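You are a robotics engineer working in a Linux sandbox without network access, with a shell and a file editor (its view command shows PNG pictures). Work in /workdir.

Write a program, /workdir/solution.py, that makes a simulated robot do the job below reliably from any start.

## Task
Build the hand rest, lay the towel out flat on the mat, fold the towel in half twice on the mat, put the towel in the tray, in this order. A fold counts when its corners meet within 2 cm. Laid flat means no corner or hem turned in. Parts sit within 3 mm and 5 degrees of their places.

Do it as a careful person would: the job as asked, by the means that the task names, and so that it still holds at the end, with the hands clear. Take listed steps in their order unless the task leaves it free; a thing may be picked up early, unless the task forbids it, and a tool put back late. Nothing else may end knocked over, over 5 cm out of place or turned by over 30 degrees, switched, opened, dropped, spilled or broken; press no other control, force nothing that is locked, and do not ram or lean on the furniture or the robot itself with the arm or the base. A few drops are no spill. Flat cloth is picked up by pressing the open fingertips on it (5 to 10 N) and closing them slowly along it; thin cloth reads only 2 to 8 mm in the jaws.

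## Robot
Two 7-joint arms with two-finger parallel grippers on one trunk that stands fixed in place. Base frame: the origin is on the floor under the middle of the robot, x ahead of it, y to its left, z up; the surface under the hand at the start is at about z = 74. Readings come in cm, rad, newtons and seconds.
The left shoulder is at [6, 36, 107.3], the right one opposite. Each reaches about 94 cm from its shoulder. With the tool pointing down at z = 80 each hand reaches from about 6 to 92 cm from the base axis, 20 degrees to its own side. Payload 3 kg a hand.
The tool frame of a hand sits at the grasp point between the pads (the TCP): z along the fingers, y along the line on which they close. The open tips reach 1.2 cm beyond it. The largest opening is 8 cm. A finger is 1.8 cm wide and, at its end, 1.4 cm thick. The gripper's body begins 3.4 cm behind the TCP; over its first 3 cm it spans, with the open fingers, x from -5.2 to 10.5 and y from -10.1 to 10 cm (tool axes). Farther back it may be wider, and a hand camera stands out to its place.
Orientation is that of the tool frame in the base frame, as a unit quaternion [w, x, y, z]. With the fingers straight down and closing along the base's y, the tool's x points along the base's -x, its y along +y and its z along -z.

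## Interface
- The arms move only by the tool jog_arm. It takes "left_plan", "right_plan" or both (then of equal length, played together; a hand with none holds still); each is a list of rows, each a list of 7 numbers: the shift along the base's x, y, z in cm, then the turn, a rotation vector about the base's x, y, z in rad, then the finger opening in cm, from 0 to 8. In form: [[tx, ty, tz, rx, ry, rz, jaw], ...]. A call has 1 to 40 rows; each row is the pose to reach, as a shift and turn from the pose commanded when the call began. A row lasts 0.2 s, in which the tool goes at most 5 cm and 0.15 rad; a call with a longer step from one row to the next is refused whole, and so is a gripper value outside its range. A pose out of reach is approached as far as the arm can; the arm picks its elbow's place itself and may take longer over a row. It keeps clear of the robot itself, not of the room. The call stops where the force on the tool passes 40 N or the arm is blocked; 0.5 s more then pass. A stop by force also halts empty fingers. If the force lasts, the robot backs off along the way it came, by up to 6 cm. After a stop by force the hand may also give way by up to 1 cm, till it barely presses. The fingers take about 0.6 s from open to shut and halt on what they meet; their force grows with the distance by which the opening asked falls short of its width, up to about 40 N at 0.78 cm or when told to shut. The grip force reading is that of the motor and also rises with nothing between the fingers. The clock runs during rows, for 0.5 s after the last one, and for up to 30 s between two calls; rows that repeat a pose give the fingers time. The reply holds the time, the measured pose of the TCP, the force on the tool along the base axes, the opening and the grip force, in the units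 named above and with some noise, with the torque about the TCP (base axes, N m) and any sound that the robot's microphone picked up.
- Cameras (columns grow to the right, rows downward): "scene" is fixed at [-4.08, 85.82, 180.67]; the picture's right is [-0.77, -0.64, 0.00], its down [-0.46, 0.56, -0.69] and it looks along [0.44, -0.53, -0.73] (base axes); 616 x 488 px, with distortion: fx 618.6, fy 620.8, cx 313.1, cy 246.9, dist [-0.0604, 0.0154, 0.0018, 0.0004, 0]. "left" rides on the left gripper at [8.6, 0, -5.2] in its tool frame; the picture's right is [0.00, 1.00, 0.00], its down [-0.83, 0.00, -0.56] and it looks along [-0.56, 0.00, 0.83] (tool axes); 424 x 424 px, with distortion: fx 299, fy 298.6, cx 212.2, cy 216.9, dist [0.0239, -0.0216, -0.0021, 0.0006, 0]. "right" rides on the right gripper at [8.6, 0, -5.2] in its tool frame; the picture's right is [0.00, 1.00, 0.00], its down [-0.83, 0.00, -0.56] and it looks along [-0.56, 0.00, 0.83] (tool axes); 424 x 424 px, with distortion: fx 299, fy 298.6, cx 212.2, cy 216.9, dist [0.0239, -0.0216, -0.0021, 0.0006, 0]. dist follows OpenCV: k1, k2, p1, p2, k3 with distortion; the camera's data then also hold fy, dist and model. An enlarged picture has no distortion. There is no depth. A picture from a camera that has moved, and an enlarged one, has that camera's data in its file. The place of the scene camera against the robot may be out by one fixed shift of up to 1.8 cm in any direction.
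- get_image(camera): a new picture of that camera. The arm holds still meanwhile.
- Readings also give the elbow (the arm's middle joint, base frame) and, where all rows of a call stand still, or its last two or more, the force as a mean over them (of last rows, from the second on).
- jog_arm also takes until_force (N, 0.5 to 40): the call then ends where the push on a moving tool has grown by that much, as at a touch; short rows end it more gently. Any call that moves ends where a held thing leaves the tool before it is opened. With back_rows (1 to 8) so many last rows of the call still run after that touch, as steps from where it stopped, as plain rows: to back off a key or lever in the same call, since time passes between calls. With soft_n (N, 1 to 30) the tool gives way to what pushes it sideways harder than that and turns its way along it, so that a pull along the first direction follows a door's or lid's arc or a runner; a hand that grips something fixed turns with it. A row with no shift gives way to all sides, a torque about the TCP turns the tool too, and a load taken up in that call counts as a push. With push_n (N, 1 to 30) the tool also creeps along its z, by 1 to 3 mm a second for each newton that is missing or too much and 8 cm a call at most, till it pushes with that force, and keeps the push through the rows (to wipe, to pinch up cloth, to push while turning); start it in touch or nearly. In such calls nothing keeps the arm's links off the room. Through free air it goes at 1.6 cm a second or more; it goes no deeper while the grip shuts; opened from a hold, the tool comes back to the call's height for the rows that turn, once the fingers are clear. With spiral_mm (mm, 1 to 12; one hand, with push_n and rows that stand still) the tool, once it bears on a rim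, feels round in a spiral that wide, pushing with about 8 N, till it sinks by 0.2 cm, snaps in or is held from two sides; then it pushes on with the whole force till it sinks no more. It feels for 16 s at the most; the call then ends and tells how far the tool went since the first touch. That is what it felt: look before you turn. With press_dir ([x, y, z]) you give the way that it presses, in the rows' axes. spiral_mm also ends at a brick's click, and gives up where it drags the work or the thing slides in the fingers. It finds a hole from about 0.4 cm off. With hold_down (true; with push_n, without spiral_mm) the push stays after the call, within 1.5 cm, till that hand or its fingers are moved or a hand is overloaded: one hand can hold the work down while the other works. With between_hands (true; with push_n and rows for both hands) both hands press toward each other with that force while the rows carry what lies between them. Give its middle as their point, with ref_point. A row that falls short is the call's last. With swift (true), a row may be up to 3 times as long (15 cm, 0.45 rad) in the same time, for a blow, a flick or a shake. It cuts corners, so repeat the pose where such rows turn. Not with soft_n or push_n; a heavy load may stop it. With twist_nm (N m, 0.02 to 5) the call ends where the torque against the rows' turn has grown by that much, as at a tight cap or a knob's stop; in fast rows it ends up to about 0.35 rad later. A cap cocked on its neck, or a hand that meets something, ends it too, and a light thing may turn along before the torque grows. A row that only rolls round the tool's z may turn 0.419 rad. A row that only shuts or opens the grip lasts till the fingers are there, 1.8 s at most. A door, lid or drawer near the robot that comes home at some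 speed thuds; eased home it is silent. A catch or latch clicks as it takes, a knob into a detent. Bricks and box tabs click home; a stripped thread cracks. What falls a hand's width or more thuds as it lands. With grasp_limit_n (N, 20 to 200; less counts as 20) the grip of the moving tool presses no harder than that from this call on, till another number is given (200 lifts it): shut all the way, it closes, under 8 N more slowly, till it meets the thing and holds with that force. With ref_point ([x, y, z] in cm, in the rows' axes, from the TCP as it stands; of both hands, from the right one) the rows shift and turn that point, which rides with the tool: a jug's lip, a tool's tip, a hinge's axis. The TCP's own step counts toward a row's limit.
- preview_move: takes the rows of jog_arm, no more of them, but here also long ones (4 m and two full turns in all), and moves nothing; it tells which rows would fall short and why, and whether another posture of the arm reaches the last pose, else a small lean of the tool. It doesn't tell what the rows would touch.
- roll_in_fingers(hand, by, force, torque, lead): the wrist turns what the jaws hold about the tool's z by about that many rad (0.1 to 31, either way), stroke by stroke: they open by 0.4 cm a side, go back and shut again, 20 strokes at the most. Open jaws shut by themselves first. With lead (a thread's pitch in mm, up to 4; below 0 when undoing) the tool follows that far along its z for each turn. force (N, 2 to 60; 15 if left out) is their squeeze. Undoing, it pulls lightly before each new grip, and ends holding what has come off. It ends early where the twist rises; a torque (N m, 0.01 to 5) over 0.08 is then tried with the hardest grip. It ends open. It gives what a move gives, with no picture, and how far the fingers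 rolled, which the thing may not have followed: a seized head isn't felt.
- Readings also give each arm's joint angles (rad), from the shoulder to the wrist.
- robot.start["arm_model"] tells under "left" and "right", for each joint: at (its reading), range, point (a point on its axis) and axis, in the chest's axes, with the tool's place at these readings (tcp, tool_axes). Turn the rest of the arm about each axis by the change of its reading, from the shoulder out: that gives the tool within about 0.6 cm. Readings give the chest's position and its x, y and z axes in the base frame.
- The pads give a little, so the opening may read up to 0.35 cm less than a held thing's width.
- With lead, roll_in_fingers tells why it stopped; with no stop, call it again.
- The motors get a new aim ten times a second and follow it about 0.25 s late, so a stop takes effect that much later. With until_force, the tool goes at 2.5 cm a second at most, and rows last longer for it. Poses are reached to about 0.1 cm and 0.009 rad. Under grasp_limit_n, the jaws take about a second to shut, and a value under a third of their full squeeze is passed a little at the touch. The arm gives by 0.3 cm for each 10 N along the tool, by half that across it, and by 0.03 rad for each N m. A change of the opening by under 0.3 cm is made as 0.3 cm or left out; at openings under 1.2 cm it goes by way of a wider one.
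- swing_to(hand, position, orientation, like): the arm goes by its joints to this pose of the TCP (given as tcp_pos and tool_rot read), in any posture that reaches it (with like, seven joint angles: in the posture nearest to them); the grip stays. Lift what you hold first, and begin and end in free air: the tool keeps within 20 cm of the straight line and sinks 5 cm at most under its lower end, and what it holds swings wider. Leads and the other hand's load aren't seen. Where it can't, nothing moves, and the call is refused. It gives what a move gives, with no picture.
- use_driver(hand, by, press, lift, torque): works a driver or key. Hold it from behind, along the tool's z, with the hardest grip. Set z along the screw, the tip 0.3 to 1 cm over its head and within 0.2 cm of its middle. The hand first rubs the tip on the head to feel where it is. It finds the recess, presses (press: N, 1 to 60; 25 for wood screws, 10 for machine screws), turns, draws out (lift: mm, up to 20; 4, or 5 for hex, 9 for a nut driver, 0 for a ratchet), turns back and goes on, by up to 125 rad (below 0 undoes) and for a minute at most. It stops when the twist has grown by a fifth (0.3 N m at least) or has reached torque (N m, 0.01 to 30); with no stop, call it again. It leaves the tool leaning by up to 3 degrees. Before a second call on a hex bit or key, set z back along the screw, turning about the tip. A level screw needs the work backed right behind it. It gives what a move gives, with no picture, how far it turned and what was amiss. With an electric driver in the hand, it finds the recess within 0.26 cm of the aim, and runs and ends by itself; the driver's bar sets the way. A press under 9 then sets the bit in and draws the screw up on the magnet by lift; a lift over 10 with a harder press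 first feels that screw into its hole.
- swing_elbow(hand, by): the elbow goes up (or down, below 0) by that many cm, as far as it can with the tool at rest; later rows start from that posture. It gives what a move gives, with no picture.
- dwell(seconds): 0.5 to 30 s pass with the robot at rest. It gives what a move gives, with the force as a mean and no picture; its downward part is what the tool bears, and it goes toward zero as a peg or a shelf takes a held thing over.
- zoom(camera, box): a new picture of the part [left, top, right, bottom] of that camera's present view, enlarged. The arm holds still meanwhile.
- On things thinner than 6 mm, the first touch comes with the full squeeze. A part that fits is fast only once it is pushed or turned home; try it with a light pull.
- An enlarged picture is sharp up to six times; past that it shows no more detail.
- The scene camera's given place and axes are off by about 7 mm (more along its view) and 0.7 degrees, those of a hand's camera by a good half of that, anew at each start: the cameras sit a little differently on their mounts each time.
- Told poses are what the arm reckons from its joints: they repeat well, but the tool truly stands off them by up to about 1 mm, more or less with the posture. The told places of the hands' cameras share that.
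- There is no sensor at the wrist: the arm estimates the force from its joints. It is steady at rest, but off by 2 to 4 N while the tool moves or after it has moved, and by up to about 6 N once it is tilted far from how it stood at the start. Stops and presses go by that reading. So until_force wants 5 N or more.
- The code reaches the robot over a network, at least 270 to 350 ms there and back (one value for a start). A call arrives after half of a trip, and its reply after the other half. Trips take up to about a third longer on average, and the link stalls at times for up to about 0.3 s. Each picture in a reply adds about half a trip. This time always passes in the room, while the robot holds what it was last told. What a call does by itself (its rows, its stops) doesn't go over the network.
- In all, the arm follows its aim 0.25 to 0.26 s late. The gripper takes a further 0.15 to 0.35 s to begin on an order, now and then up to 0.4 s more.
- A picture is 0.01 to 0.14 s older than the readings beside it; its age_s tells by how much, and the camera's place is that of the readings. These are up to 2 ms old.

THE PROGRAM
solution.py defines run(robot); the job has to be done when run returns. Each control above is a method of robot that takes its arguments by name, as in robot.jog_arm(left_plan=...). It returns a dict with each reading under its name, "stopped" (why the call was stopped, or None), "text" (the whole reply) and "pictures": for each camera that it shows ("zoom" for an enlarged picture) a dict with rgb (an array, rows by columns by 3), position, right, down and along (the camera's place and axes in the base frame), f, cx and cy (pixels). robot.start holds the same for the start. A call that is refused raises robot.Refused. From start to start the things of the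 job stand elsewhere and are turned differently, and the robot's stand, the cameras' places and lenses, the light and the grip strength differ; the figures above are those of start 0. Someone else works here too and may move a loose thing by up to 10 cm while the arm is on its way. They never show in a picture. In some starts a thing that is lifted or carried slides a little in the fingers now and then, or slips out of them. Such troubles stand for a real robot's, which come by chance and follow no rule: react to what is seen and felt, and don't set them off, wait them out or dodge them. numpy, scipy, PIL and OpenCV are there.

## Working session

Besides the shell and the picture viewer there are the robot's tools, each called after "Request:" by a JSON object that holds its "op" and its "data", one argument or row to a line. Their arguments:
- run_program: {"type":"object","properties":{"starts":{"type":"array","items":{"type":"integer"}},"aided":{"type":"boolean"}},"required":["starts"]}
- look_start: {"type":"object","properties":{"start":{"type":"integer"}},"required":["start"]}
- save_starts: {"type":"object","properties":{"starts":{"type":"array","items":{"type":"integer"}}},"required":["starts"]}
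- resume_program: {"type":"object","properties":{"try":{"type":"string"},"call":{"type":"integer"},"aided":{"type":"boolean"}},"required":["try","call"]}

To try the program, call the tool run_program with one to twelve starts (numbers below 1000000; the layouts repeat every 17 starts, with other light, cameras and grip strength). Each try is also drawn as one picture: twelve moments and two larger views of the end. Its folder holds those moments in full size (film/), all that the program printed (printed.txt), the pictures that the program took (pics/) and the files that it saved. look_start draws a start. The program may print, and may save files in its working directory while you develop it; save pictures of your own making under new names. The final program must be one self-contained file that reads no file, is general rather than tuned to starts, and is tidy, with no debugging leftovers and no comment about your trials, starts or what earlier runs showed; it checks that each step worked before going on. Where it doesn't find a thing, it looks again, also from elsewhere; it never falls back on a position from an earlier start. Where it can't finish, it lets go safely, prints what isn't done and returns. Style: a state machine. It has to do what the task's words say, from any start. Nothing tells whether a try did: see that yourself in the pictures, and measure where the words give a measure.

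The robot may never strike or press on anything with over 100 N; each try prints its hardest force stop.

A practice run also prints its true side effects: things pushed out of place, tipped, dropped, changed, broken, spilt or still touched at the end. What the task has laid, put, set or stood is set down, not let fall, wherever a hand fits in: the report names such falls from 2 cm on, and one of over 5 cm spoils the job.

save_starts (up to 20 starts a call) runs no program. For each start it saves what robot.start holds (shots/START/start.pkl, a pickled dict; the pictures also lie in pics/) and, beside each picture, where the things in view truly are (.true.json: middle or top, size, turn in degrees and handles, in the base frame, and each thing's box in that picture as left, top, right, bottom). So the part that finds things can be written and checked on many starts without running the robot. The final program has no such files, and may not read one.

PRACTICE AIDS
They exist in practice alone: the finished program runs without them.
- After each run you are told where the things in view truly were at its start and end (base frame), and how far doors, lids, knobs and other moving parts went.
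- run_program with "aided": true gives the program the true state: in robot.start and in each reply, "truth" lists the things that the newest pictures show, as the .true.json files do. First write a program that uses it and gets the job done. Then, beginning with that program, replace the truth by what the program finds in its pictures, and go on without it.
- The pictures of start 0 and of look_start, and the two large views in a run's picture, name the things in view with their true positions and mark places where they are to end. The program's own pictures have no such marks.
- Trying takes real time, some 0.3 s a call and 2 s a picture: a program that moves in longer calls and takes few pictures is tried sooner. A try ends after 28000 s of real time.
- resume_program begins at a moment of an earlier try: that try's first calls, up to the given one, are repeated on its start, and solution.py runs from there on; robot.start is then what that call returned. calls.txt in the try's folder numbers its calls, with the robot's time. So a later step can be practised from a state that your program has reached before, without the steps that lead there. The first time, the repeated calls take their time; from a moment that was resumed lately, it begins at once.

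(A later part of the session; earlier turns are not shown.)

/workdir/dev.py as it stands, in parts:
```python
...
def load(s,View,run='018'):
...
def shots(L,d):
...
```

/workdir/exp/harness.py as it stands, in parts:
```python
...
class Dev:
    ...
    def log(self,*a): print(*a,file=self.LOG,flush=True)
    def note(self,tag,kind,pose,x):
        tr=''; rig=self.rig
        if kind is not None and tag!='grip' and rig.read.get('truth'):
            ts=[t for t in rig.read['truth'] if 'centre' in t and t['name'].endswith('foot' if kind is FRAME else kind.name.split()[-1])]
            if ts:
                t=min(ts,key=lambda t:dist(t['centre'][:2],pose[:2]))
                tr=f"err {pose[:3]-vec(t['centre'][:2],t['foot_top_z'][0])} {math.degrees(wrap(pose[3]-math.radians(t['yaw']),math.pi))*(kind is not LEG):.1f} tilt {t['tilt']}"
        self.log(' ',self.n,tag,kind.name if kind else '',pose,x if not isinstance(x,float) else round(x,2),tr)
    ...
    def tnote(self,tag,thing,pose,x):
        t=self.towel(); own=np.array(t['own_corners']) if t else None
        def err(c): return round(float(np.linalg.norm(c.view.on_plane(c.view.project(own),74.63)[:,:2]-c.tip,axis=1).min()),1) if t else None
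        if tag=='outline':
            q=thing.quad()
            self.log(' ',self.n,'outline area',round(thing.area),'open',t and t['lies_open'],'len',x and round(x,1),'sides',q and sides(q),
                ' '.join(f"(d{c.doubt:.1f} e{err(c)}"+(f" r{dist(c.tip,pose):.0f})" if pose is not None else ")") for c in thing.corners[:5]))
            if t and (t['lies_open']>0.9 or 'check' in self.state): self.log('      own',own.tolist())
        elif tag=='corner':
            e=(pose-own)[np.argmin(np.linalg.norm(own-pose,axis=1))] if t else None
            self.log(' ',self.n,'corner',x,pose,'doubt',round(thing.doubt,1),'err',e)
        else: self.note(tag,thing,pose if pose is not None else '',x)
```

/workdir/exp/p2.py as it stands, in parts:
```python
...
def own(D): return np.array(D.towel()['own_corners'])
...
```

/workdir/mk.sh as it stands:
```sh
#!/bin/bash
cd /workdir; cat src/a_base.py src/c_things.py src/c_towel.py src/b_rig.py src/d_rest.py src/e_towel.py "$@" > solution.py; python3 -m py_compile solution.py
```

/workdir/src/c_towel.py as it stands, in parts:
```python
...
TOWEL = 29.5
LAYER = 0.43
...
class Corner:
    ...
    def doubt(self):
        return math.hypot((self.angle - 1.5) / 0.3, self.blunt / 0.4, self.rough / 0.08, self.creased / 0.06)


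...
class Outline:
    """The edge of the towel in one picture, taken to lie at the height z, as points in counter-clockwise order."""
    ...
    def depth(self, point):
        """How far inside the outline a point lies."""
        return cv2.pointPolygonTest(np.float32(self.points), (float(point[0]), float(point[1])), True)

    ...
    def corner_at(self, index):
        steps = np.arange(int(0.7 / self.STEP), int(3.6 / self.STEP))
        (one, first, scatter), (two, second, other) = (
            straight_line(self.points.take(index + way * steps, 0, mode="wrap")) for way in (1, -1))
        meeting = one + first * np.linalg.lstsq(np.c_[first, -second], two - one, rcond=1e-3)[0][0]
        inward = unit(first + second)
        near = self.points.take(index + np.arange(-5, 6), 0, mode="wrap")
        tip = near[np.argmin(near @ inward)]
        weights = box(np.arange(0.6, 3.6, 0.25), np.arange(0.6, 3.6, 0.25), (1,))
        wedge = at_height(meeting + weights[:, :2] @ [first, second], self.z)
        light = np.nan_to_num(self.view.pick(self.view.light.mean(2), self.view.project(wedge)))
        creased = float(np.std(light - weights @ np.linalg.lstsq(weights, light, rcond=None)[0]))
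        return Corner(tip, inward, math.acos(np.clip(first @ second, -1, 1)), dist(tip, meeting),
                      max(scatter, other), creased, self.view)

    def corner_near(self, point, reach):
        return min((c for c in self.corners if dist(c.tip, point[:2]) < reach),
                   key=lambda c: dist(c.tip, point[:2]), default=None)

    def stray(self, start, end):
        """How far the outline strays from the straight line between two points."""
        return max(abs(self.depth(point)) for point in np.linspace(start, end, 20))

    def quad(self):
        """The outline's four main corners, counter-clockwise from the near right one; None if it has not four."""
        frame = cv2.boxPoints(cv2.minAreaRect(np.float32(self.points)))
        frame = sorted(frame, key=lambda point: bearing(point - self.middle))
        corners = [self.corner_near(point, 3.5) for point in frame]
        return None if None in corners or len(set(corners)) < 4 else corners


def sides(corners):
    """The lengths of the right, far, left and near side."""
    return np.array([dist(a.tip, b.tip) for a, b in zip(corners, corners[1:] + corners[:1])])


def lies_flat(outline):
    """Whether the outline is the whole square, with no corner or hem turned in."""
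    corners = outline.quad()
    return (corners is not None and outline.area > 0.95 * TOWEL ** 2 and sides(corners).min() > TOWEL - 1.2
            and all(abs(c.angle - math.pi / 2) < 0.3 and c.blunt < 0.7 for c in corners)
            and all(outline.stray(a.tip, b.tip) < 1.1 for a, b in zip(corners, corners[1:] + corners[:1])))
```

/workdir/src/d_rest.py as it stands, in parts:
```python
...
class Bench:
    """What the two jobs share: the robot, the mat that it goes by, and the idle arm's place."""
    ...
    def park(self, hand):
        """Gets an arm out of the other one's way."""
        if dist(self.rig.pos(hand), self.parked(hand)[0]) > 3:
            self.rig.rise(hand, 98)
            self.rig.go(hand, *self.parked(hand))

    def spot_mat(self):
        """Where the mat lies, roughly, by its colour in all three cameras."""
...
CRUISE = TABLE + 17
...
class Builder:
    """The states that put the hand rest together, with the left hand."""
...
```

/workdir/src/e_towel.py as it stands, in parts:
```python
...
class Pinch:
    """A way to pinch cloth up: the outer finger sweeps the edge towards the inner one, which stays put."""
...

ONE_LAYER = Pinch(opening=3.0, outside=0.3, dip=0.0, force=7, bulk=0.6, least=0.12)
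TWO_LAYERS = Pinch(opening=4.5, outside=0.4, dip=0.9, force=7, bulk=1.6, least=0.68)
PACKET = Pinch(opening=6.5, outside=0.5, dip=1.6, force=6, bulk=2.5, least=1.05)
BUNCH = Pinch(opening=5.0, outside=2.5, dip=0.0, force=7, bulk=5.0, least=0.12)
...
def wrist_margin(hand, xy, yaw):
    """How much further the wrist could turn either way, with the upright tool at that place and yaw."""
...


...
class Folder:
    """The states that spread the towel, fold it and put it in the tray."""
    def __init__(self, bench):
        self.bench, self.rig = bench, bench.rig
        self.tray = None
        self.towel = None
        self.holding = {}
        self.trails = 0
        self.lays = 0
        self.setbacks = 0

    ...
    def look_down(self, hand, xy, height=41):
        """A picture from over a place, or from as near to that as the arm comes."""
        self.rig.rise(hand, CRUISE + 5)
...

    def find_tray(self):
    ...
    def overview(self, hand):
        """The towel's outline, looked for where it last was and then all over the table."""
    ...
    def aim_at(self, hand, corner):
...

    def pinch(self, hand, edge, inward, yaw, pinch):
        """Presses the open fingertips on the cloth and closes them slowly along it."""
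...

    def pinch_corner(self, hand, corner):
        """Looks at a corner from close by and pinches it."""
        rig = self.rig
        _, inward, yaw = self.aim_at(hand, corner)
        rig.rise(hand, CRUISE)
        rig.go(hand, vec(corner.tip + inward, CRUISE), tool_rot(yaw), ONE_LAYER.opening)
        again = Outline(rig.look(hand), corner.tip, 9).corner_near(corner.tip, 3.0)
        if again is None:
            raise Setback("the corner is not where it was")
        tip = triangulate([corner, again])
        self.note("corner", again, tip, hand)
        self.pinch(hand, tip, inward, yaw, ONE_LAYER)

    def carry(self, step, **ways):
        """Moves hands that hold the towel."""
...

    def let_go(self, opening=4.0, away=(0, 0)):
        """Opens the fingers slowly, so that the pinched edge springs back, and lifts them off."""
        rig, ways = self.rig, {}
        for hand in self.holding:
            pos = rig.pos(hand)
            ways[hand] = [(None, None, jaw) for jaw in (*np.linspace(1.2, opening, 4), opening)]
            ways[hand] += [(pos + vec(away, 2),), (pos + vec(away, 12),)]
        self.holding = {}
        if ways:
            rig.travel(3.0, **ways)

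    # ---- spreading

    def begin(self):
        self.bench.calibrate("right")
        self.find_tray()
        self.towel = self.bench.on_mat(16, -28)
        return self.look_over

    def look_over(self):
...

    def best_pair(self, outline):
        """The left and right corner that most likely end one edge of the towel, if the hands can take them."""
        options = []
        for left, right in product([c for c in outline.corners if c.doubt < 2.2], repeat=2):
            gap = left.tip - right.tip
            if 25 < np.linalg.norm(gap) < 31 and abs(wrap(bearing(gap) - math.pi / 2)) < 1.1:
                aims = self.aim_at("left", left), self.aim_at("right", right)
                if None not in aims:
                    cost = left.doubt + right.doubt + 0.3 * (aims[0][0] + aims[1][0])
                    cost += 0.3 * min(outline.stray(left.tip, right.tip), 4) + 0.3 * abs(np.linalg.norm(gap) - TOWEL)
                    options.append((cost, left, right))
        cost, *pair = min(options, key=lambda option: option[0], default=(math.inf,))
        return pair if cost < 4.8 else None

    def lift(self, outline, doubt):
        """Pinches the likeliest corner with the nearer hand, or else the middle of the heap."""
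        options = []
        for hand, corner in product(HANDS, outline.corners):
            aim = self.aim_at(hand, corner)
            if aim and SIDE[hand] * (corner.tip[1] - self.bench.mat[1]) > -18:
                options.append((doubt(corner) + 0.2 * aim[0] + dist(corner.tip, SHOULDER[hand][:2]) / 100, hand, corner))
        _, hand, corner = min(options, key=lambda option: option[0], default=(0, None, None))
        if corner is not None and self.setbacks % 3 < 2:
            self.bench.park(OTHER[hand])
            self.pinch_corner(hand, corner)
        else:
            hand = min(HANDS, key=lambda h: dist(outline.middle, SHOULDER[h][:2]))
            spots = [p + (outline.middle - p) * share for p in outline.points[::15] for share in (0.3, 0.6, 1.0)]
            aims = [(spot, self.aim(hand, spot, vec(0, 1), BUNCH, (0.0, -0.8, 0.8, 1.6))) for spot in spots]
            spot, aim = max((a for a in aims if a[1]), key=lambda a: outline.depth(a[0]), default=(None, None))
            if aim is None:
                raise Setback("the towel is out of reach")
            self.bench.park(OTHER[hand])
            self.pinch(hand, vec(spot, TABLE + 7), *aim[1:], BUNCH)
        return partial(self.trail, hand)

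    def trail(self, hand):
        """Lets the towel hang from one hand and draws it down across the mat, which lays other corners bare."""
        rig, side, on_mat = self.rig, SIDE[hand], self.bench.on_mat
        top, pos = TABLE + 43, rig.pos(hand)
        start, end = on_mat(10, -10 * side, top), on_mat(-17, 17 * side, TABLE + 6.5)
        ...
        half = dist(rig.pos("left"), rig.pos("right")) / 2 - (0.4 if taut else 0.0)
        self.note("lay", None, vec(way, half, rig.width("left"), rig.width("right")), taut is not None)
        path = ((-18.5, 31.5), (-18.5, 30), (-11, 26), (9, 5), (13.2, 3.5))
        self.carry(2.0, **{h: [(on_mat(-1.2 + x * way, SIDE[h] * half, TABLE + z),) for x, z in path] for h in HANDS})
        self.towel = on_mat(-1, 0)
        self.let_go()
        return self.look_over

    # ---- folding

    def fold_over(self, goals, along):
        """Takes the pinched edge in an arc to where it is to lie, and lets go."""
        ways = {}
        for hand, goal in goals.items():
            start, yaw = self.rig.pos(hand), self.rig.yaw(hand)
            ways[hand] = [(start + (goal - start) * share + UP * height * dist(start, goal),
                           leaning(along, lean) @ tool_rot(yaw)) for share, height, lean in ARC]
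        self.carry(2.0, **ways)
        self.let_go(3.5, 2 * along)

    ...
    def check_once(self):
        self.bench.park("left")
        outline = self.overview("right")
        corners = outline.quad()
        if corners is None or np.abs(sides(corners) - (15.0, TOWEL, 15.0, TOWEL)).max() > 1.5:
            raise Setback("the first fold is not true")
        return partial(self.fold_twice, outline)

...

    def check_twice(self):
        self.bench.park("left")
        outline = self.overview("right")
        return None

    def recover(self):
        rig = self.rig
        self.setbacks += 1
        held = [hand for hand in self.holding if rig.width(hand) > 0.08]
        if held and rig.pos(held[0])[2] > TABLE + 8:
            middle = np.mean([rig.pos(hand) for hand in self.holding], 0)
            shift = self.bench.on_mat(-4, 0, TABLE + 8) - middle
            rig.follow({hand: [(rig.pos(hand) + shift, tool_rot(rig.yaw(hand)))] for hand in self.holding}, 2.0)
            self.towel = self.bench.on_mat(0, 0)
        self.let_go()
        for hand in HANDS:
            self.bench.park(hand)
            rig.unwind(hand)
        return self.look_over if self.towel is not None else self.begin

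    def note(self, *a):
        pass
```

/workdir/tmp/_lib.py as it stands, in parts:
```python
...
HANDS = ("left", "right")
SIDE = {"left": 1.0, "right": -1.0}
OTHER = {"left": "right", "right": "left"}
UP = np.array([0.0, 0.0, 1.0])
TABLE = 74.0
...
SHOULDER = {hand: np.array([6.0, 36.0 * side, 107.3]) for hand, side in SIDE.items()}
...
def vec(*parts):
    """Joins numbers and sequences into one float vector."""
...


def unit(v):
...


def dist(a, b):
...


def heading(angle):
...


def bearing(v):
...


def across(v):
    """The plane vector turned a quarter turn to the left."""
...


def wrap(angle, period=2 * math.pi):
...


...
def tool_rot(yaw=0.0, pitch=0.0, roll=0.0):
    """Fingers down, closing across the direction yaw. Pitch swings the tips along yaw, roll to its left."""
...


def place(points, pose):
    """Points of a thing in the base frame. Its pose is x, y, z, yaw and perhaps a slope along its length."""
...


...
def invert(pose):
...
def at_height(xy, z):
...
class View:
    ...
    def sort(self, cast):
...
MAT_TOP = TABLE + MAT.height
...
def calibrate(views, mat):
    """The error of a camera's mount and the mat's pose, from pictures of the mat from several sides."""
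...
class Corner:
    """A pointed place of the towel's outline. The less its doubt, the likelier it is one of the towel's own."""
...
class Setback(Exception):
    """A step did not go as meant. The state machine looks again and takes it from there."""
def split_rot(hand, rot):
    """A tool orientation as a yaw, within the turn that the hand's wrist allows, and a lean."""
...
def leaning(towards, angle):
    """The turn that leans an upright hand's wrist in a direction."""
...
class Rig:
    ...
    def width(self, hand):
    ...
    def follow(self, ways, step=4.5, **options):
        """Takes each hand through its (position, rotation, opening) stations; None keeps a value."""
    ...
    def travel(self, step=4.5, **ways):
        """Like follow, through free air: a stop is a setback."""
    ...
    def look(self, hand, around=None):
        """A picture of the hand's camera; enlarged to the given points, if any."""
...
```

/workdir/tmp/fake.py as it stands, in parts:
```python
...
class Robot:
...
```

```bash
cd /workdir && grep -h "outline.*len [0-9]" runs/024_start*/log.txt | cut -c1-150; python3 - <<'E'
import json
s=json.load(open('runs/024_start11/shots.json'))
print([t for t in s[-1]['truth'] if t['name']=='towel'])
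E
sed -n '/^def hand_clearance/,/^$/p' src/c_things.py; cat exp/e9.py exp/e10.py | cut -c1-220; nproc
```

```text
  231 outline area 303 open 0.34 len 23.6 sides None (d0.6 e0.2 r22) (d3.0 e8.7 r23) (d5.2 e0.1 r24) (d6.7 e10.4 r15) (d7.3 e8.4 r5)
  306 outline area 227 open 0.29 len 16.0 sides None (d3.5 e0.4 r16) (d6.0 e0.4 r12) (d6.6 e0.3 r14)
  325 outline area 397 open 0.43 len 30.1 sides None (d1.1 e0.3 r25) (d1.2 e0.2 r30) (d2.0 e10.2 r26)
  344 outline area 214 open 0.26 len 18.5 sides None (d1.3 e0.2 r18) (d2.9 e8.4 r16) (d4.0 e0.2 r18)
  365 outline area 327 open 0.4 len 29.8 sides None (d2.3 e0.3 r30) (d3.4 e8.8 r3) (d4.3 e0.3 r17) (d4.6 e4.8 r27)
  214 outline area 274 open 0.31 len 34.2 sides None (d2.6 e0.2 r34) (d3.5 e7.1 r1)
  220 outline area 328 open 0.36 len 35.3 sides None (d3.3 e1.7 r5) (d5.2 e0.3 r35) (d8.6 e0.4 r16)
  225 outline area 313 open 0.34 len 37.8 sides None (d4.0 e4.8 r3) (d5.2 e0.1 r38)
  230 outline area 319 open 0.36 len 36.9 sides None (d1.0 e4.2 r10) (d4.3 e2.3 r1) (d4.5 e0.8 r37)
  236 outline area 341 open 0.37 len 30.2 sides None (d0.9 e0.3 r21) (d1.5 e9.0 r27) (d3.0 e3.1 r30) (d3.6 e2.7 r2) (d4.1 e0.3 r27)
  266 outline area 480 open 0.53 len 38.9 sides None (d0.8 e0.1 r39) (d3.9 e13.7 r31) (d4.8 e0.6 r3)
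  271 outline area 541 open 0.58 len 38.4 sides None (d0.8 e0.2 r28) (d1.9 e0.1 r38) (d3.6 e1.2 r3) (d3.8 e1.8 r4)
  216 outline area 336 open 0.42 len 34.9 sides None (d1.3 e0.2 r35) (d2.8 e5.6 r33) (d3.4 e3.3 r2) (d3.7 e10.9 r5) (d4.5 e0.3 r13)
  221 outline area 366 open 0.42 len 36.3 sides None (d2.6 e7.0 r18) (d3.2 e3.9 r36) (d3.4 e0.7 r36) (d3.8 e3.5 r3)
  226 outline area 390 open 0.45 len 32.4 sides None (d1.6 e5.7 r32) (d2.1 e8.5 r7) (d7.4 e3.3 r5)
  246 outline area 320 open 0.35 len 31.1 sides None (d2.2 e5.5 r21) (d2.2 e9.2 r27) (d2.6 e3.0 r31) (d3.4 e3.0 r3) (d3.4 e1.8 r4)
  281 outline area 408 open 0.44 len 35.0 sides None (d1.6 e0.4 r35) (d5.1 e4.6 r4)
  301 outline area 238 open 0.31 len 20.9 sides None (d0.8 e0.0 r17) (d2.5 e4.8 r5) (d4.5 e0.4 r21) (d5.1 e8.3 r20)
  320 outline area 362 open 0.4 len 27.7 sides None (d0.9 e0.2 r28) (d1.0 e0.1 r15) (d4.1 e6.2 r4) (d22.1 e8.7 r3)
  213 outline area 339 open 0.36 len 29.6 sides None (d1.0 e4.1 r30) (d1.7 e0.1 r24) (d2.8 e2.8 r4) (d2.8 e0.1 r21)
  234 outline area 319 open 0.36 len 32.5 sides None (d0.9 e0.2 r15) (d1.4 e9.6 r27) (d1.8 e8.4 r7) (d4.1 e3.6 r32) (d7.2 e6.1 r4)
  255 outline area 284 open 0.33 len 32.9 sides None (d1.0 e1.1 r33) (d1.7 e0.3 r13) (d2.3 e0.3 r23)
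  276 outline area 396 open 0.44 len 35.2 sides None (d0.8 e0.1 r35) (d1.9 e5.7 r19) (d3.2 e0.6 r3)
  281 outline area 427 open 0.48 len 32.6 sides None (d2.2 e0.2 r32) (d2.8 e6.3 r32) (d3.4 e9.1 r7) (d4.6 e10.3 r26)
  302 outline area 308 open 0.36 len 34.7 sides None (d0.8 e0.2 r35) (d2.1 e0.1 r18) (d4.3 e1.0 r20)
  307 outline area 368 open 0.42 len 32.2 sides None (d1.3 e0.4 r17) (d2.3 e5.1 r9) (d2.8 e4.8 r6) (d3.6 e7.0 r3)
[{'name': 'towel', 'centre': [52.2, -2.7, 74.5], 'corners': [[37.7, 11.9, 74.5], [37.3, -17.1, 74.5], [66.6, -17.7, 74.5], [67.2, 12.0, 74.5]], 'top_z': 75.0, 'own_corners': [[37.3, -17.1, 74.5], [37.7, 11.9, 74.5], [67.2, 12.0, 74.5], [66.6, -17.7, 74.5]], 'lies_open': 1.0}]
def hand_clearance(pose, opening, obstacles):
    """The least gap between the upright hand at a pose, or on its way down to it, and the points."""
    local = place(obstacles, invert(pose))
    local[:, 1] = np.abs(local[:, 1])
    gaps = []
    for low, high in (((-1.0, opening / 2, -TIP), (1.0, opening / 2 + 1.6)),
                      ((-1.2, opening / 2, 1.0), (1.2, opening / 2 + 2.8)),
                      ((-4.0, -1, 3.4), (4.0, 10.2)), ((-10.5, -1, 3.4), (0, 2.5))):
        gaps.append(np.maximum((low - local).max(1), (local[:, :2] - high).max(1)).min())
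    return min(gaps)

def run(robot):
    g=Rig(robot)
    for h,o,p,d,eye,yw,kw in [('left','right',[63,23.0],[0,-1.0],[36,-12,90],0.8,dict(jaw=4.5,drop=0.9)),('right','left',[63,-6.9],[0,1.0],[36,26,90],-0.8,dict(jaw=6,drop=1.0,force=10))]:
        d=np.array(d)
        g.path({o:[(*cam_pose(np.array(eye)+[0,0,8],yw,1.0),8)]})
        g.path({h:[(vec(p,95),tool_rot(0),8)],o:[(*cam_pose(np.array(eye),yw,1.0),8)]})
        rpinch(g,h,p,d,0,**kw)
        g.look(h)
        g.go(h,g.pos(h)+vec(d*0.7,4),step=1); g.show('lift'); zoomat(g,o,g.pos(h)-UP,50); tow(g,'lift'); g.look(h); zoomat(g,'scene',g.pos(h),50)
        g.go(h,g.pos(h)+vec(-d*0.7,-3),step=1); g.grip(h,5); g.go(h,g.pos(h)+[0,0,10]); g.go(h,vec(45,-35*d[1],105))
def run(robot):
    g=Rig(robot)
    m=np.array([53.5,7.4,74.2]); P=math.pi; tr=np.array([48.2,-23.5])
    g.look('right'); tow(g,'before')
    h='right'; o='left'
    g.path({h:[(vec(55,0,95),tool_rot(0),8)],o:[(*cam_pose([36,30,92],-0.8,1.0),8)]})
    d=np.array([0,-1.0])
    rpinch(g,h,[62,7.8],d,0,jaw=6.5,out=0.5,drop=1.6,force=6,wend=2.5,maxroll=0.3)
    a=g.pos(h); R=tool_rot(0); zoomat(g,o,a,60); tow(g,'pinched')
    g.path({h:[(a+[0,-2,5],R,None),(a+[0,-9,12],R,None),(a+[0,-11,20],R,None)]},step=1.5); g.show('hang'); zoomat(g,o,g.pos(h)-[0,0,5],80); tow(g,'hang'); zoomat(g,'scene',g.pos(h)-[0,0,5],70)
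    g.path({h:[(vec(tr+[0,-9],95),R,None),(vec(tr+[0,-7],88.5),R,None),(vec(tr+[0,3],79),R,None),(vec(tr+[0,5],77),R,None)]},step=1.5); g.show('down'); zoomat(g,o,vec(tr,76),50); tow(g,'down')
    g.path({h:[(None,None,2.5),(None,None,3.5),(None,None,4.5),(None,None,5.5),(g.pos(h)+[0,0,12],None,5.5)]})
    g.go(h,*cam_pose([tr[0],tr[1],105],0,0),8); g.look(h); tow(g,'end'); zoomat(g,o,vec(tr,76),50); zoomat(g,'scene',vec(tr,76),50)
2
```

```bash
cd /workdir && python3 - <<'E'
import re
p='src/c_towel.py'; s=open(p).read()
s=s.replace("        inward = unit(first + second)\n","        inward = unit(across(first - second))\n")
s=s.replace('''    def stray(self''','''    def farthest(self, distances):
        """The corner, sharp or not, at the point for which the given number is greatest."""
        return self.corner_at(int(np.argmax(np.where(self.hidden, -np.inf, distances))))

    def tip_near(self, corner):
        """The same tip as a corner seen in another picture; None if no edge runs there."""
        gaps = np.linalg.norm(self.points - corner.tip, axis=1)
        if gaps[~self.hidden].min(initial=9) > 2.5:
            return None
        return self.corner_near(corner.tip, 2.0) or self.farthest(np.where(gaps < 2.5, -self.points @ corner.inward, -np.inf))

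    def stray(self''')
old=s[s.index('    def quad(self):'):s.index('def sides(corners)')]
s=s.replace(old,'''    def quad(self):
        """The outline's four main corners, counter-clockwise from the near right one."""
        frame = cv2.boxPoints(cv2.minAreaRect(np.float32(self.points)))
        frame = sorted(frame, key=lambda point: bearing(point - self.middle))
        return [self.corner_near(point, 2.5) or self.farthest(self.points @ (point - self.middle)) for point in frame]


''')
s=s.replace("    return (corners is not None and outline.area","    return (outline.area")
open(p,'w').write(s)

p='src/e_towel.py'; s=open(p).read()
s=s.replace("ONE_LAYER = Pinch(opening=3.0, outside=0.3, dip=0.0, force=7, bulk=0.6, least=0.12)",
"ONE_LAYER = Pinch(opening=3.4, outside=0.3, dip=0.4, force=7, bulk=0.6, least=0.12)\nTOP_LAYER = Pinch(opening=3.4, outside=-1.8, dip=0.0, force=6, bulk=0.6, least=0.12)")
s=s.replace("        self.trails = 0\n","        self.misses = 0\n")
s=s.replace('''    def pinch_corner(self, hand, corner):''','''    def pinch_corner(self, hand, corner, pinch=ONE_LAYER):''')
s=s.replace("Outline(rig.look(hand), corner.tip, 9).corner_near(corner.tip, 3.0)","Outline(rig.look(hand), corner.tip, 9).tip_near(corner)")
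s=s.replace("self.pinch(hand, tip, inward, yaw, ONE_LAYER)","self.pinch(hand, tip, inward, yaw, pinch)")
old=s[s.index('    def let_go('):s.index('    # ---- spreading')]
s=s.replace(old,'''    def let_go(self, hands=HANDS, opening=4.0, away=(0, 0)):
        """Opens the fingers slowly, so that the pinched edge springs back, and lifts them off."""
        rig, ways = self.rig, {}
        for hand in [hand for hand in hands if hand in self.holding]:
            pos = rig.pos(hand)
            ways[hand] = [(None, None, jaw) for jaw in (*np.linspace(max(1.2, rig.width(hand) + 0.4), opening, 4), opening)]
            ways[hand] += [(pos + vec(away, 2),), (pos + vec(away, 12),)]
            del self.holding[hand]
        if ways:
            rig.travel(3.0, **ways)

    def facing(self, hand, xy, inward):
        """The yaw at which the pinched cloth leaves the hand in a direction, as it did when it lay."""
        yaw = bearing(inward) - self.holding[hand]
        return split_rot(hand, tool_rot(yaw if wrist_margin(hand, xy, yaw) > 0.25 else yaw + math.pi))[0]

''')
old=s[s.index('    def best_pair('):s.index('    # ---- folding')]
s=s.replace(old,'''    def best_pair(self, outline):
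        """The left and right corner that most likely end one edge of the towel, if the hands can take them."""
        nearly_open = outline.area > 0.72 * TOWEL ** 2
        corners = outline.quad() if nearly_open else [c for c in outline.corners if c.doubt < 1.3]
        options = []
        for left, right in product(corners, repeat=2):
            gap = left.tip - right.tip
            if 24 < np.linalg.norm(gap) < 31 and abs(wrap(bearing(gap) - math.pi / 2)) < 1.1:
                aims = self.aim_at("left", left), self.aim_at("right", right)
                if None not in aims:
                    cost = min(left.doubt, 3) + min(right.doubt, 3) + 0.3 * (aims[0][0] + aims[1][0])
                    cost += 0.3 * min(outline.stray(left.tip, right.tip), 4) + 0.3 * abs(np.linalg.norm(gap) - TOWEL)
                    options.append((cost, left, right))
        cost, *pair = min(options, key=lambda option: option[0], default=(math.inf,))
        self.note("pair", None, None, (round(cost, 1), nearly_open))
        return pair if cost < (7.0 if nearly_open else 3.5) else None

    def lift(self, outline, doubt):
        """Pinches the likeliest corner with the nearer hand, or else the middle of the heap."""
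        options = []
        for hand, corner in product(HANDS, outline.corners):
            aim = self.aim_at(hand, corner)
            if aim and SIDE[hand] * (corner.tip[1] - self.bench.mat[1]) > -18:
                options.append((doubt(corner) + 0.2 * aim[0] + dist(corner.tip, SHOULDER[hand][:2]) / 100, hand, corner))
        options.sort(key=lambda option: option[0])
        self.misses += 1
        if options and self.misses % 3:
            _, hand, corner = options[0]
            self.bench.park(OTHER[hand])
            self.pinch_corner(hand, corner)
        else:
            hand = min(HANDS, key=lambda h: dist(outline.middle, SHOULDER[h][:2]))
            spots = [p + (outline.middle - p) * share for p in outline.points[::15] for share in (0.3, 0.6, 1.0)]
            aims = [(spot, self.aim(hand, spot, vec(0, 1), BUNCH, (0.0, -0.8, 0.8, 1.6))) for spot in spots]
            spot, aim = max((a for a in aims if a[1]), key=lambda a: outline.depth(a[0]), default=(None, None))
            if aim is None:
                raise Setback("the towel is out of reach")
            self.bench.park(OTHER[hand])
            self.pinch(hand, vec(spot, TABLE + 7), *aim[1:], BUNCH)
        return partial(self.trail, hand)

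    def trail(self, hand):
        """Lets the towel hang from one hand and draws it down across the mat, which lays its farthest corner bare."""
        rig, side, on_mat = self.rig, SIDE[hand], self.bench.on_mat
        top, pos = TABLE + 44, rig.pos(hand)
        start, end = on_mat(6, -19 * side, top), on_mat(-7, 22 * side, TABLE + 6.5)
        lane = unit((end - start)[:2])
        rot = leaning(lane, 0.4) @ tool_rot(self.facing(hand, end, -lane))
        over = vec(min(pos[0], start[0]), pos[1], top)
        self.carry(3.0, **{hand: [(vec(pos[:2], max(pos[2], CRUISE + 4)),), (over, rot), (start,)]})
        self.towel = on_mat(0, 0)
        self.carry(2.0, **{hand: [(start,)] * 4 + [(start + vec(lane * 8, -5),), (end,)]})
        self.misses = 0
        return partial(self.regrasp, hand)

    def from_held(self, hand):
        """The outline of the towel while a hand holds it, and its corners that may be next to the held one."""
        free, held = OTHER[hand], self.rig.pos(hand)[:2]
        outline = Outline(self.look_down(free, self.bench.on_mat(0, -3 * SIDE[hand]), 43), self.towel, 40)
        self.note("outline", outline, held, np.linalg.norm(outline.points - held, axis=1).max())
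        return outline, [c for c in outline.corners if 24.5 < dist(c.tip, held) < 30.5
                         and SIDE[hand] * (held - c.tip)[1] > 6 and self.aim_at(free, c)]

    def regrasp(self, hand):
        """With a corner in hand, takes a second one; with any other point, changes to a corner."""
        free, held = OTHER[hand], self.rig.pos(hand)[:2]
        outline, neighbours = self.from_held(hand)
        tail = outline.farthest(np.linalg.norm(outline.points - held, axis=1))
        if dist(tail.tip, held) < 33 or not self.aim_at(free, tail):
            self.bench.park(free)
            self.carry(2.0, **{hand: [(vec(held, TABLE + 5), tool_rot(self.rig.yaw(hand)))]})
            self.let_go()
            self.bench.park(hand)
            return partial(self.lift, self.overview(free), lambda c: 0.4 * min(c.doubt, 3) - 0.3 * dist(c.tip, held))
        if neighbours and neighbours[0].doubt < 1.0:
            self.pinch_corner(free, neighbours[0])
            return partial(self.lay_out, neighbours[0].inward)
        self.pinch_corner(free, tail)
        return partial(self.lay_triangle, free)

    def lay_triangle(self, keeper):
        """Hangs the towel by two opposite corners and lays it down doubled, the other two corners at its point."""
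        on_mat = self.bench.on_mat
        half = self.hang(on_mat(10, 2, TABLE + 27), 19.3, 0)
        path = ((10, 23), (5, 19), (-8, 5), (-11, 4))
        self.carry(2.0, **{h: [(on_mat(x, 2 + SIDE[h] * half, TABLE + z),) for x, z in path] for h in HANDS})
        self.towel = on_mat(-3, 2)
        self.let_go([OTHER[keeper]])
        return partial(self.take_point, keeper)

    def take_point(self, hand):
        """Pinches the upper of the two corners at the triangle's point."""
        free = OTHER[hand]
        outline, neighbours = self.from_held(hand)
        ahead = heading(self.bench.mat[3])
        point = max(neighbours, key=lambda c: c.tip @ ahead - 1.5 * c.doubt, default=None)
        if point is None or (point.tip - self.rig.pos(hand)[:2]) @ ahead < 10:
            self.bench.park(free)
            return partial(self.trail, hand)
        self.pinch_corner(free, point)
        if self.rig.width(free) > 0.68:
            self.let_go([free])
            self.pinch_corner(free, point, TOP_LAYER)
        return partial(self.lay_out, point.inward)

    def take_pair(self, left, right):
        self.bench.park("right")
        self.pinch_corner("left", left)
        self.pinch_corner("right", right)
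        return partial(self.lay_out, left.inward + right.inward)

    def hang(self, middle, half, way):
        """Lifts the towel and draws it taut between the hands, to half each side of a point or as far as it gives."""
        rig = self.rig
        gap = (rig.pos("left") - rig.pos("right"))[:2]
        start = (rig.pos("left") + rig.pos("right"))[:2] / 2
        slack = min(np.linalg.norm(gap) / 2, half - 0.8)
        path = np.linspace(vec(start, CRUISE - 5), vec(0.7 * middle[:2] + 0.3 * start, middle[2] + 2), 9)
        angles = np.linspace(bearing(gap), math.pi / 2, 9)
        ways = {}
        for hand, side in SIDE.items():
            yaws = np.linspace(rig.yaw(hand), self.facing(hand, self.bench.on_mat(0, half * side), vec(-way, -side)), 9)
            ways[hand] = [(at + side * slack * vec(heading(angle), 0), tool_rot(yaw))
                          for at, angle, yaw in zip(path, angles, yaws)] + [(middle + vec(0, side * slack, 0),)]
        self.carry(3.0, **ways)
        taut = rig.follow({h: [(middle + vec(0, SIDE[h] * half, 0),)] for h in HANDS}, 0.3, until_force=6)
        half = dist(rig.pos("left"), rig.pos("right")) / 2 - (0.4 if taut else 0.0)
        self.note("hang", None, vec(way, slack, half, rig.width("left"), rig.width("right")), taut is not None)
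        return half

    def lay_out(self, inward):
        """Hangs the towel by one edge and draws it onto the mat, with the side that lay inward of that edge trailing."""
        rig, on_mat = self.rig, self.bench.on_mat
        self.lays += 1
        way = np.sign(across((rig.pos("left") - rig.pos("right"))[:2]) @ inward)
        half = self.hang(on_mat(-1.2 - 17.5 * way, 0, TABLE + 32), 13.3, way)
        path = ((-17.5, 30), (-11, 26), (9, 5), (13.2, 3.5))
        self.carry(2.0, **{h: [(on_mat(-1.2 + x * way, SIDE[h] * half, TABLE + z),) for x, z in path] for h in HANDS})
        self.towel = on_mat(-1, 0)
        self.let_go()
        return self.look_over

''')
s=s.replace("self.let_go(3.5, 2 * along)","self.let_go(HANDS, 3.5, 2 * along)")
s=s.replace("if corners is None or np.abs(sides","if np.abs(sides")
old=s[s.index('    def check_twice('):s.index('    def recover(')]
s=s.replace(old,'''    def check_twice(self):
        self.bench.park("left")
        outline = self.overview("right")
        return partial(self.stow, outline)

    def stow(self, outline):
        """Takes the folded towel by one edge and lays it in the tray."""
        rig, hand = self.rig, "right"
        self.find_tray()
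        corners = [corner.tip for corner in outline.quad()]
        k = V["edge"]
        ends = corners[k], corners[(k + 1) % 4]
        edge, inward = (ends[0] + ends[1]) / 2, across(unit(ends[1] - ends[0]))
        _, inward, yaw = self.aim(hand, edge, inward, PACKET)
        self.pinch(hand, vec(edge, MAT_TOP + 4 * LAYER), inward, yaw, PACKET)
        start, swing = rig.pos(hand), wrap(self.tray[3] - bearing(inward), math.pi / 2)
        back, floor = vec(heading(bearing(inward) + swing), 0), self.tray[:3] + 0.4 * UP
        rot = tool_rot(yaw + swing)
        lifting = [(start + vec(inward * x, z),) for x, z in ((1.5, 3.5), (8, 11), (10, 18))]
        self.carry(1.5, **{hand: lifting + [(floor + 9 * back + 20 * UP, rot)]})
        self.carry(1.5, **{hand: [(floor + x * back + z * UP,) for x, z in ((7, 14), (-3, 4.6), (-5, 2.6))]})
        self.towel = self.tray[:2]
        self.let_go(HANDS, 5.5)
        return self.check_stowed

    def check_stowed(self):
        outline = self.overview("right")
        self.note("tray", None, place(at_height([c.tip for c in outline.quad()], TABLE), invert(self.tray))[:, :2].ravel(), "")
        return None

''')
open(p,'w').write(s)

p='exp/harness.py'; s=open(p).read()
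s=s.replace("""'sides',q and sides(q),""","""'sides',sides(q),""")
s=s.replace("""self.log('      own',own.tolist())""","""self.log('      own',own.tolist())
            if t and 'check' in self.state:
                o=own[np.lexsort((own[:,2],))]
                if 'once' in self.state:
                    prs=[own[m][np.argsort(own[m][:,2])] for m in (own[:,1]<own[:,1].mean(),own[:,1]>own[:,1].mean())]
                    msg=' '.join(str(np.round((p[-1]-p[0]),1)) for p in prs)
                else: msg=' '.join(str(np.round((p-o[0]),1)) for p in o[1:])+f" max {max(dist(a[:2],b[:2]) for a in o for b in o):.1f}"
                self.log('      gaps',msg); print(self.state,msg)""")
open(p,'w').write(s)
E
cat > exp/t_all.py <<'E'
V={}
def drive(D,job,state,limit,steps):
    rig=D.rig; trace=[]
    while state and job.setbacks<limit and steps:
        steps-=1; D.state=getattr(state,'func',state).__name__
        D.log(D.state,D.n,rig.read['time_s']); trace.append(''.join(w[0] for w in D.state.split('_')) if '_' in D.state else D.state[:2])
        try: state=state()
        except Setback as e:
            D.log('SETBACK',D.n,e); print('SETBACK',D.n,str(e)[:50]); state=job.recover
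    print('end',state and 'UNFINISHED',D.n,round(rig.read['time_s']),round(time.time()-D.t0),' '.join(trace) if isinstance(job,Folder) else '')
def run(robot):
    bench=Bench(robot); rig=bench.rig; D=Dev(rig); b=Builder(bench); b.note=D.note
    V['edge']=int(abs(robot.start['left_tcp_pos'][0])*100)%4; print(V)
    bench.spot_mat(); bench.calibrate('left'); D.log('mat',bench.mat,rig.mount['left'])
    drive(D,b,b.survey,5,36)
    f=Folder(bench); f.note=D.tnote
    drive(D,f,f.begin,5,26)
    f.recover()
E
./mk.sh exp/harness.py exp/t_all.py; cat tmp/fake.py
```

```text
# dry run of the motion code against a perfect kinematic stub
import sys,pickle; sys.path.insert(0,'/workdir')
import numpy as np, solution as L
from scipy.spatial.transform import Rotation as R
class Robot:
    class Refused(Exception): pass
    def __init__(s): s.start=pickle.load(open('/workdir/shots/6/start.pkl','rb')); s.r=dict(s.start); s.rows=0
    def jog_arm(s,**k):
        for h in L.HANDS:
            p=k.get(h+'_plan')
            if not p: continue
            p=np.array(p); assert len(p)<=40; s.rows+=len(p); prev=np.zeros(7)
            for r in p:
                assert L.dist(r[:3],prev[:3])<5 and np.linalg.norm(L.rotvec(L.turn(r[3:6])@L.turn(prev[3:6]).T))<0.15,(r,prev); prev=r
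            w,x,y,z=s.r[h+'_tool_rot']; q=(R.from_rotvec(p[-1,3:6])*R.from_quat([x,y,z,w])).as_quat()
            s.r[h+'_tool_rot']=[q[3],*q[:3]]; s.r[h+'_tcp_pos']=list(s.r[h+'_tcp_pos']+p[-1,:3]); s.r[h+'_gripper_width']=max(p[-1,6],0.9)
        s.r['stopped']='touch' if k.get('until_force') and len(k)==2 else None; return dict(s.r)
np.set_printoptions(precision=2,suppress=True)
for mat in ((48.5,-12.6),(53.5,7.4)):
    rb=Robot(); b=L.Bench(rb); b.mat=L.vec(mat,74,0); f=L.Folder(b); f.tray=L.vec(b.on_mat(-7,-31,74),0); rig=b.rig
    for h in L.HANDS:
      for k in range(3):
        b.park('left'); b.park('right'); f.pinch(h,b.on_mat(3,0),L.vec(0,1),0.0,L.ONE_LAYER); n=rb.rows; f.trail(h); print(h,rb.rows-n,rig.pos(h),L.split_rot(h,rig.rot(h)),round(L.stretch(h,rig.pos(h),rig.rot(h)),1)); f.let_go()
    for way in (1,-1):
        for h in L.HANDS:
            s=L.SIDE[h]; inw=L.unit(L.vec(-way,-s)); a=f.aim(h,b.on_mat(14.7*way-1.2,14.7*s),inw,L.ONE_LAYER,(0.0,-0.35,0.35,-0.7,0.7)); print(h,way,a)
            f.pinch(h,b.on_mat(14.7*way-1.2,14.7*s),a[1],a[2],L.ONE_LAYER)
        f.lay_out(way); print([(rig.pos(h),L.split_rot(h,rig.rot(h))) for h in L.HANDS])
```

```bash
cd /workdir && cat > tmp/fake2.py <<'E'
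exec(open('/workdir/tmp/fake.py').read().split('for mat in')[0])
def show(t,rig): print(t,[(h[0],rig.pos(h).round(1).tolist(),L.split_rot(h,rig.rot(h)).round(1).tolist()) for h in L.HANDS])
for mat in ((48.5,-12.6),(53.5,7.4)):
    rb=Robot(); b=L.Bench(rb); b.mat=L.vec(mat,74,0); f=L.Folder(b); f.tray=L.vec(b.on_mat(-7,-31,74),0); rig=b.rig
    for h in L.HANDS:
        s=L.SIDE[h]; o=L.OTHER[h]
        b.park('left'); b.park('right'); a=f.aim(h,b.on_mat(3,0),L.vec(0,1),L.ONE_LAYER); f.pinch(h,b.on_mat(3,0),a[1],a[2],L.ONE_LAYER); f.trail(h); show('trail',rig)
        p=b.on_mat(4,-13*s); a=f.aim(o,p,L.unit(L.vec(-.3,s)),L.ONE_LAYER); f.pinch(o,p,a[1],a[2],L.ONE_LAYER); f.lay_triangle(o); show('tri',rig)
        p=b.on_mat(9,2); a=f.aim(h,p,L.vec(-1,0),L.ONE_LAYER); f.pinch(h,p,a[1],a[2],L.ONE_LAYER); show('pt',rig); f.lay_out(a[1]); show('lay',rig)
    class O:
        def quad(s): return [L.Corner(b.on_mat(x,y)[:2],0,0,0,0,0,0) for x,y in ((-16,-15),(-1,-15),(-1,0),(-16,0))]
    f.find_tray=lambda:0
    for k in range(4):
        L.V['edge']=k; f.stow(O()); show('stow',rig)
E
python3 tmp/fake2.py
```

```text
trail [('l', [41.5, 9.4, 80.5], [0.3, -0.5, -0.0, 0.0]), ('r', [33.0, -62.6, 110.0], [0.0, 0.0, 0.0, 0.0])]
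tri [('l', [37.5, 8.7, 90.0], [0.0, -0.0, -0.0, 0.0]), ('r', [37.5, -29.9, 78.0], [-0.0, 0.0, -0.0, 0.0])]
pt [('l', [54.7, -10.6, 75.2], [-1.6, -0.2, -0.0, 0.0]), ('r', [37.5, -29.9, 78.0], [-0.0, 0.0, -0.0, 0.0])]
lay [('l', [60.5, 0.7, 89.5], [-0.8, 0.0, 0.0, 0.0]), ('r', [60.5, -25.9, 89.5], [0.8, 0.0, -0.0, 0.0])]
trail [('l', [33.0, 52.0, 110.0], [0.0, 0.0, 0.0, 0.0]), ('r', [41.5, -34.6, 80.5], [-0.3, 0.4, -0.0, 0.0])]
tri [('l', [37.5, 8.7, 78.0], [0.0, -0.0, -0.0, 0.0]), ('r', [37.5, -29.9, 90.0], [-0.0, 0.0, -0.0, 0.0])]
pt [('l', [37.5, 8.7, 78.0], [0.0, -0.0, -0.0, 0.0]), ('r', [54.7, -10.6, 75.2], [1.6, 0.2, -0.0, 0.0])]
lay [('l', [60.5, 0.7, 89.5], [-0.8, -0.0, -0.0, 0.0]), ('r', [60.5, -25.9, 89.5], [0.8, -0.0, 0.0, 0.0])]Traceback (most recent call last):
  File "/workdir/tmp/fake2.py", line 14, in <module>
    L.V['edge']=k; f.stow(O()); show('stow',rig)
                   ~~~~~~^^^^^
  File "/workdir/solution.py", line 1504, in stow
    self.pinch(hand, vec(edge, MAT_TOP + 4 * LAYER), inward, yaw, PACKET)
    ~~~~~~~~~~^^^^^^^^^^^^^^^^^^^^^^^^^^^^^^^^^^^^^^^^^^^^^^^^^^^^^^^^^^^
  File "/workdir/solution.py", line 1242, in pinch
    raise Setback("the pinch did not take the cloth")
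solution.Setback: the pinch did not take the cloth
```

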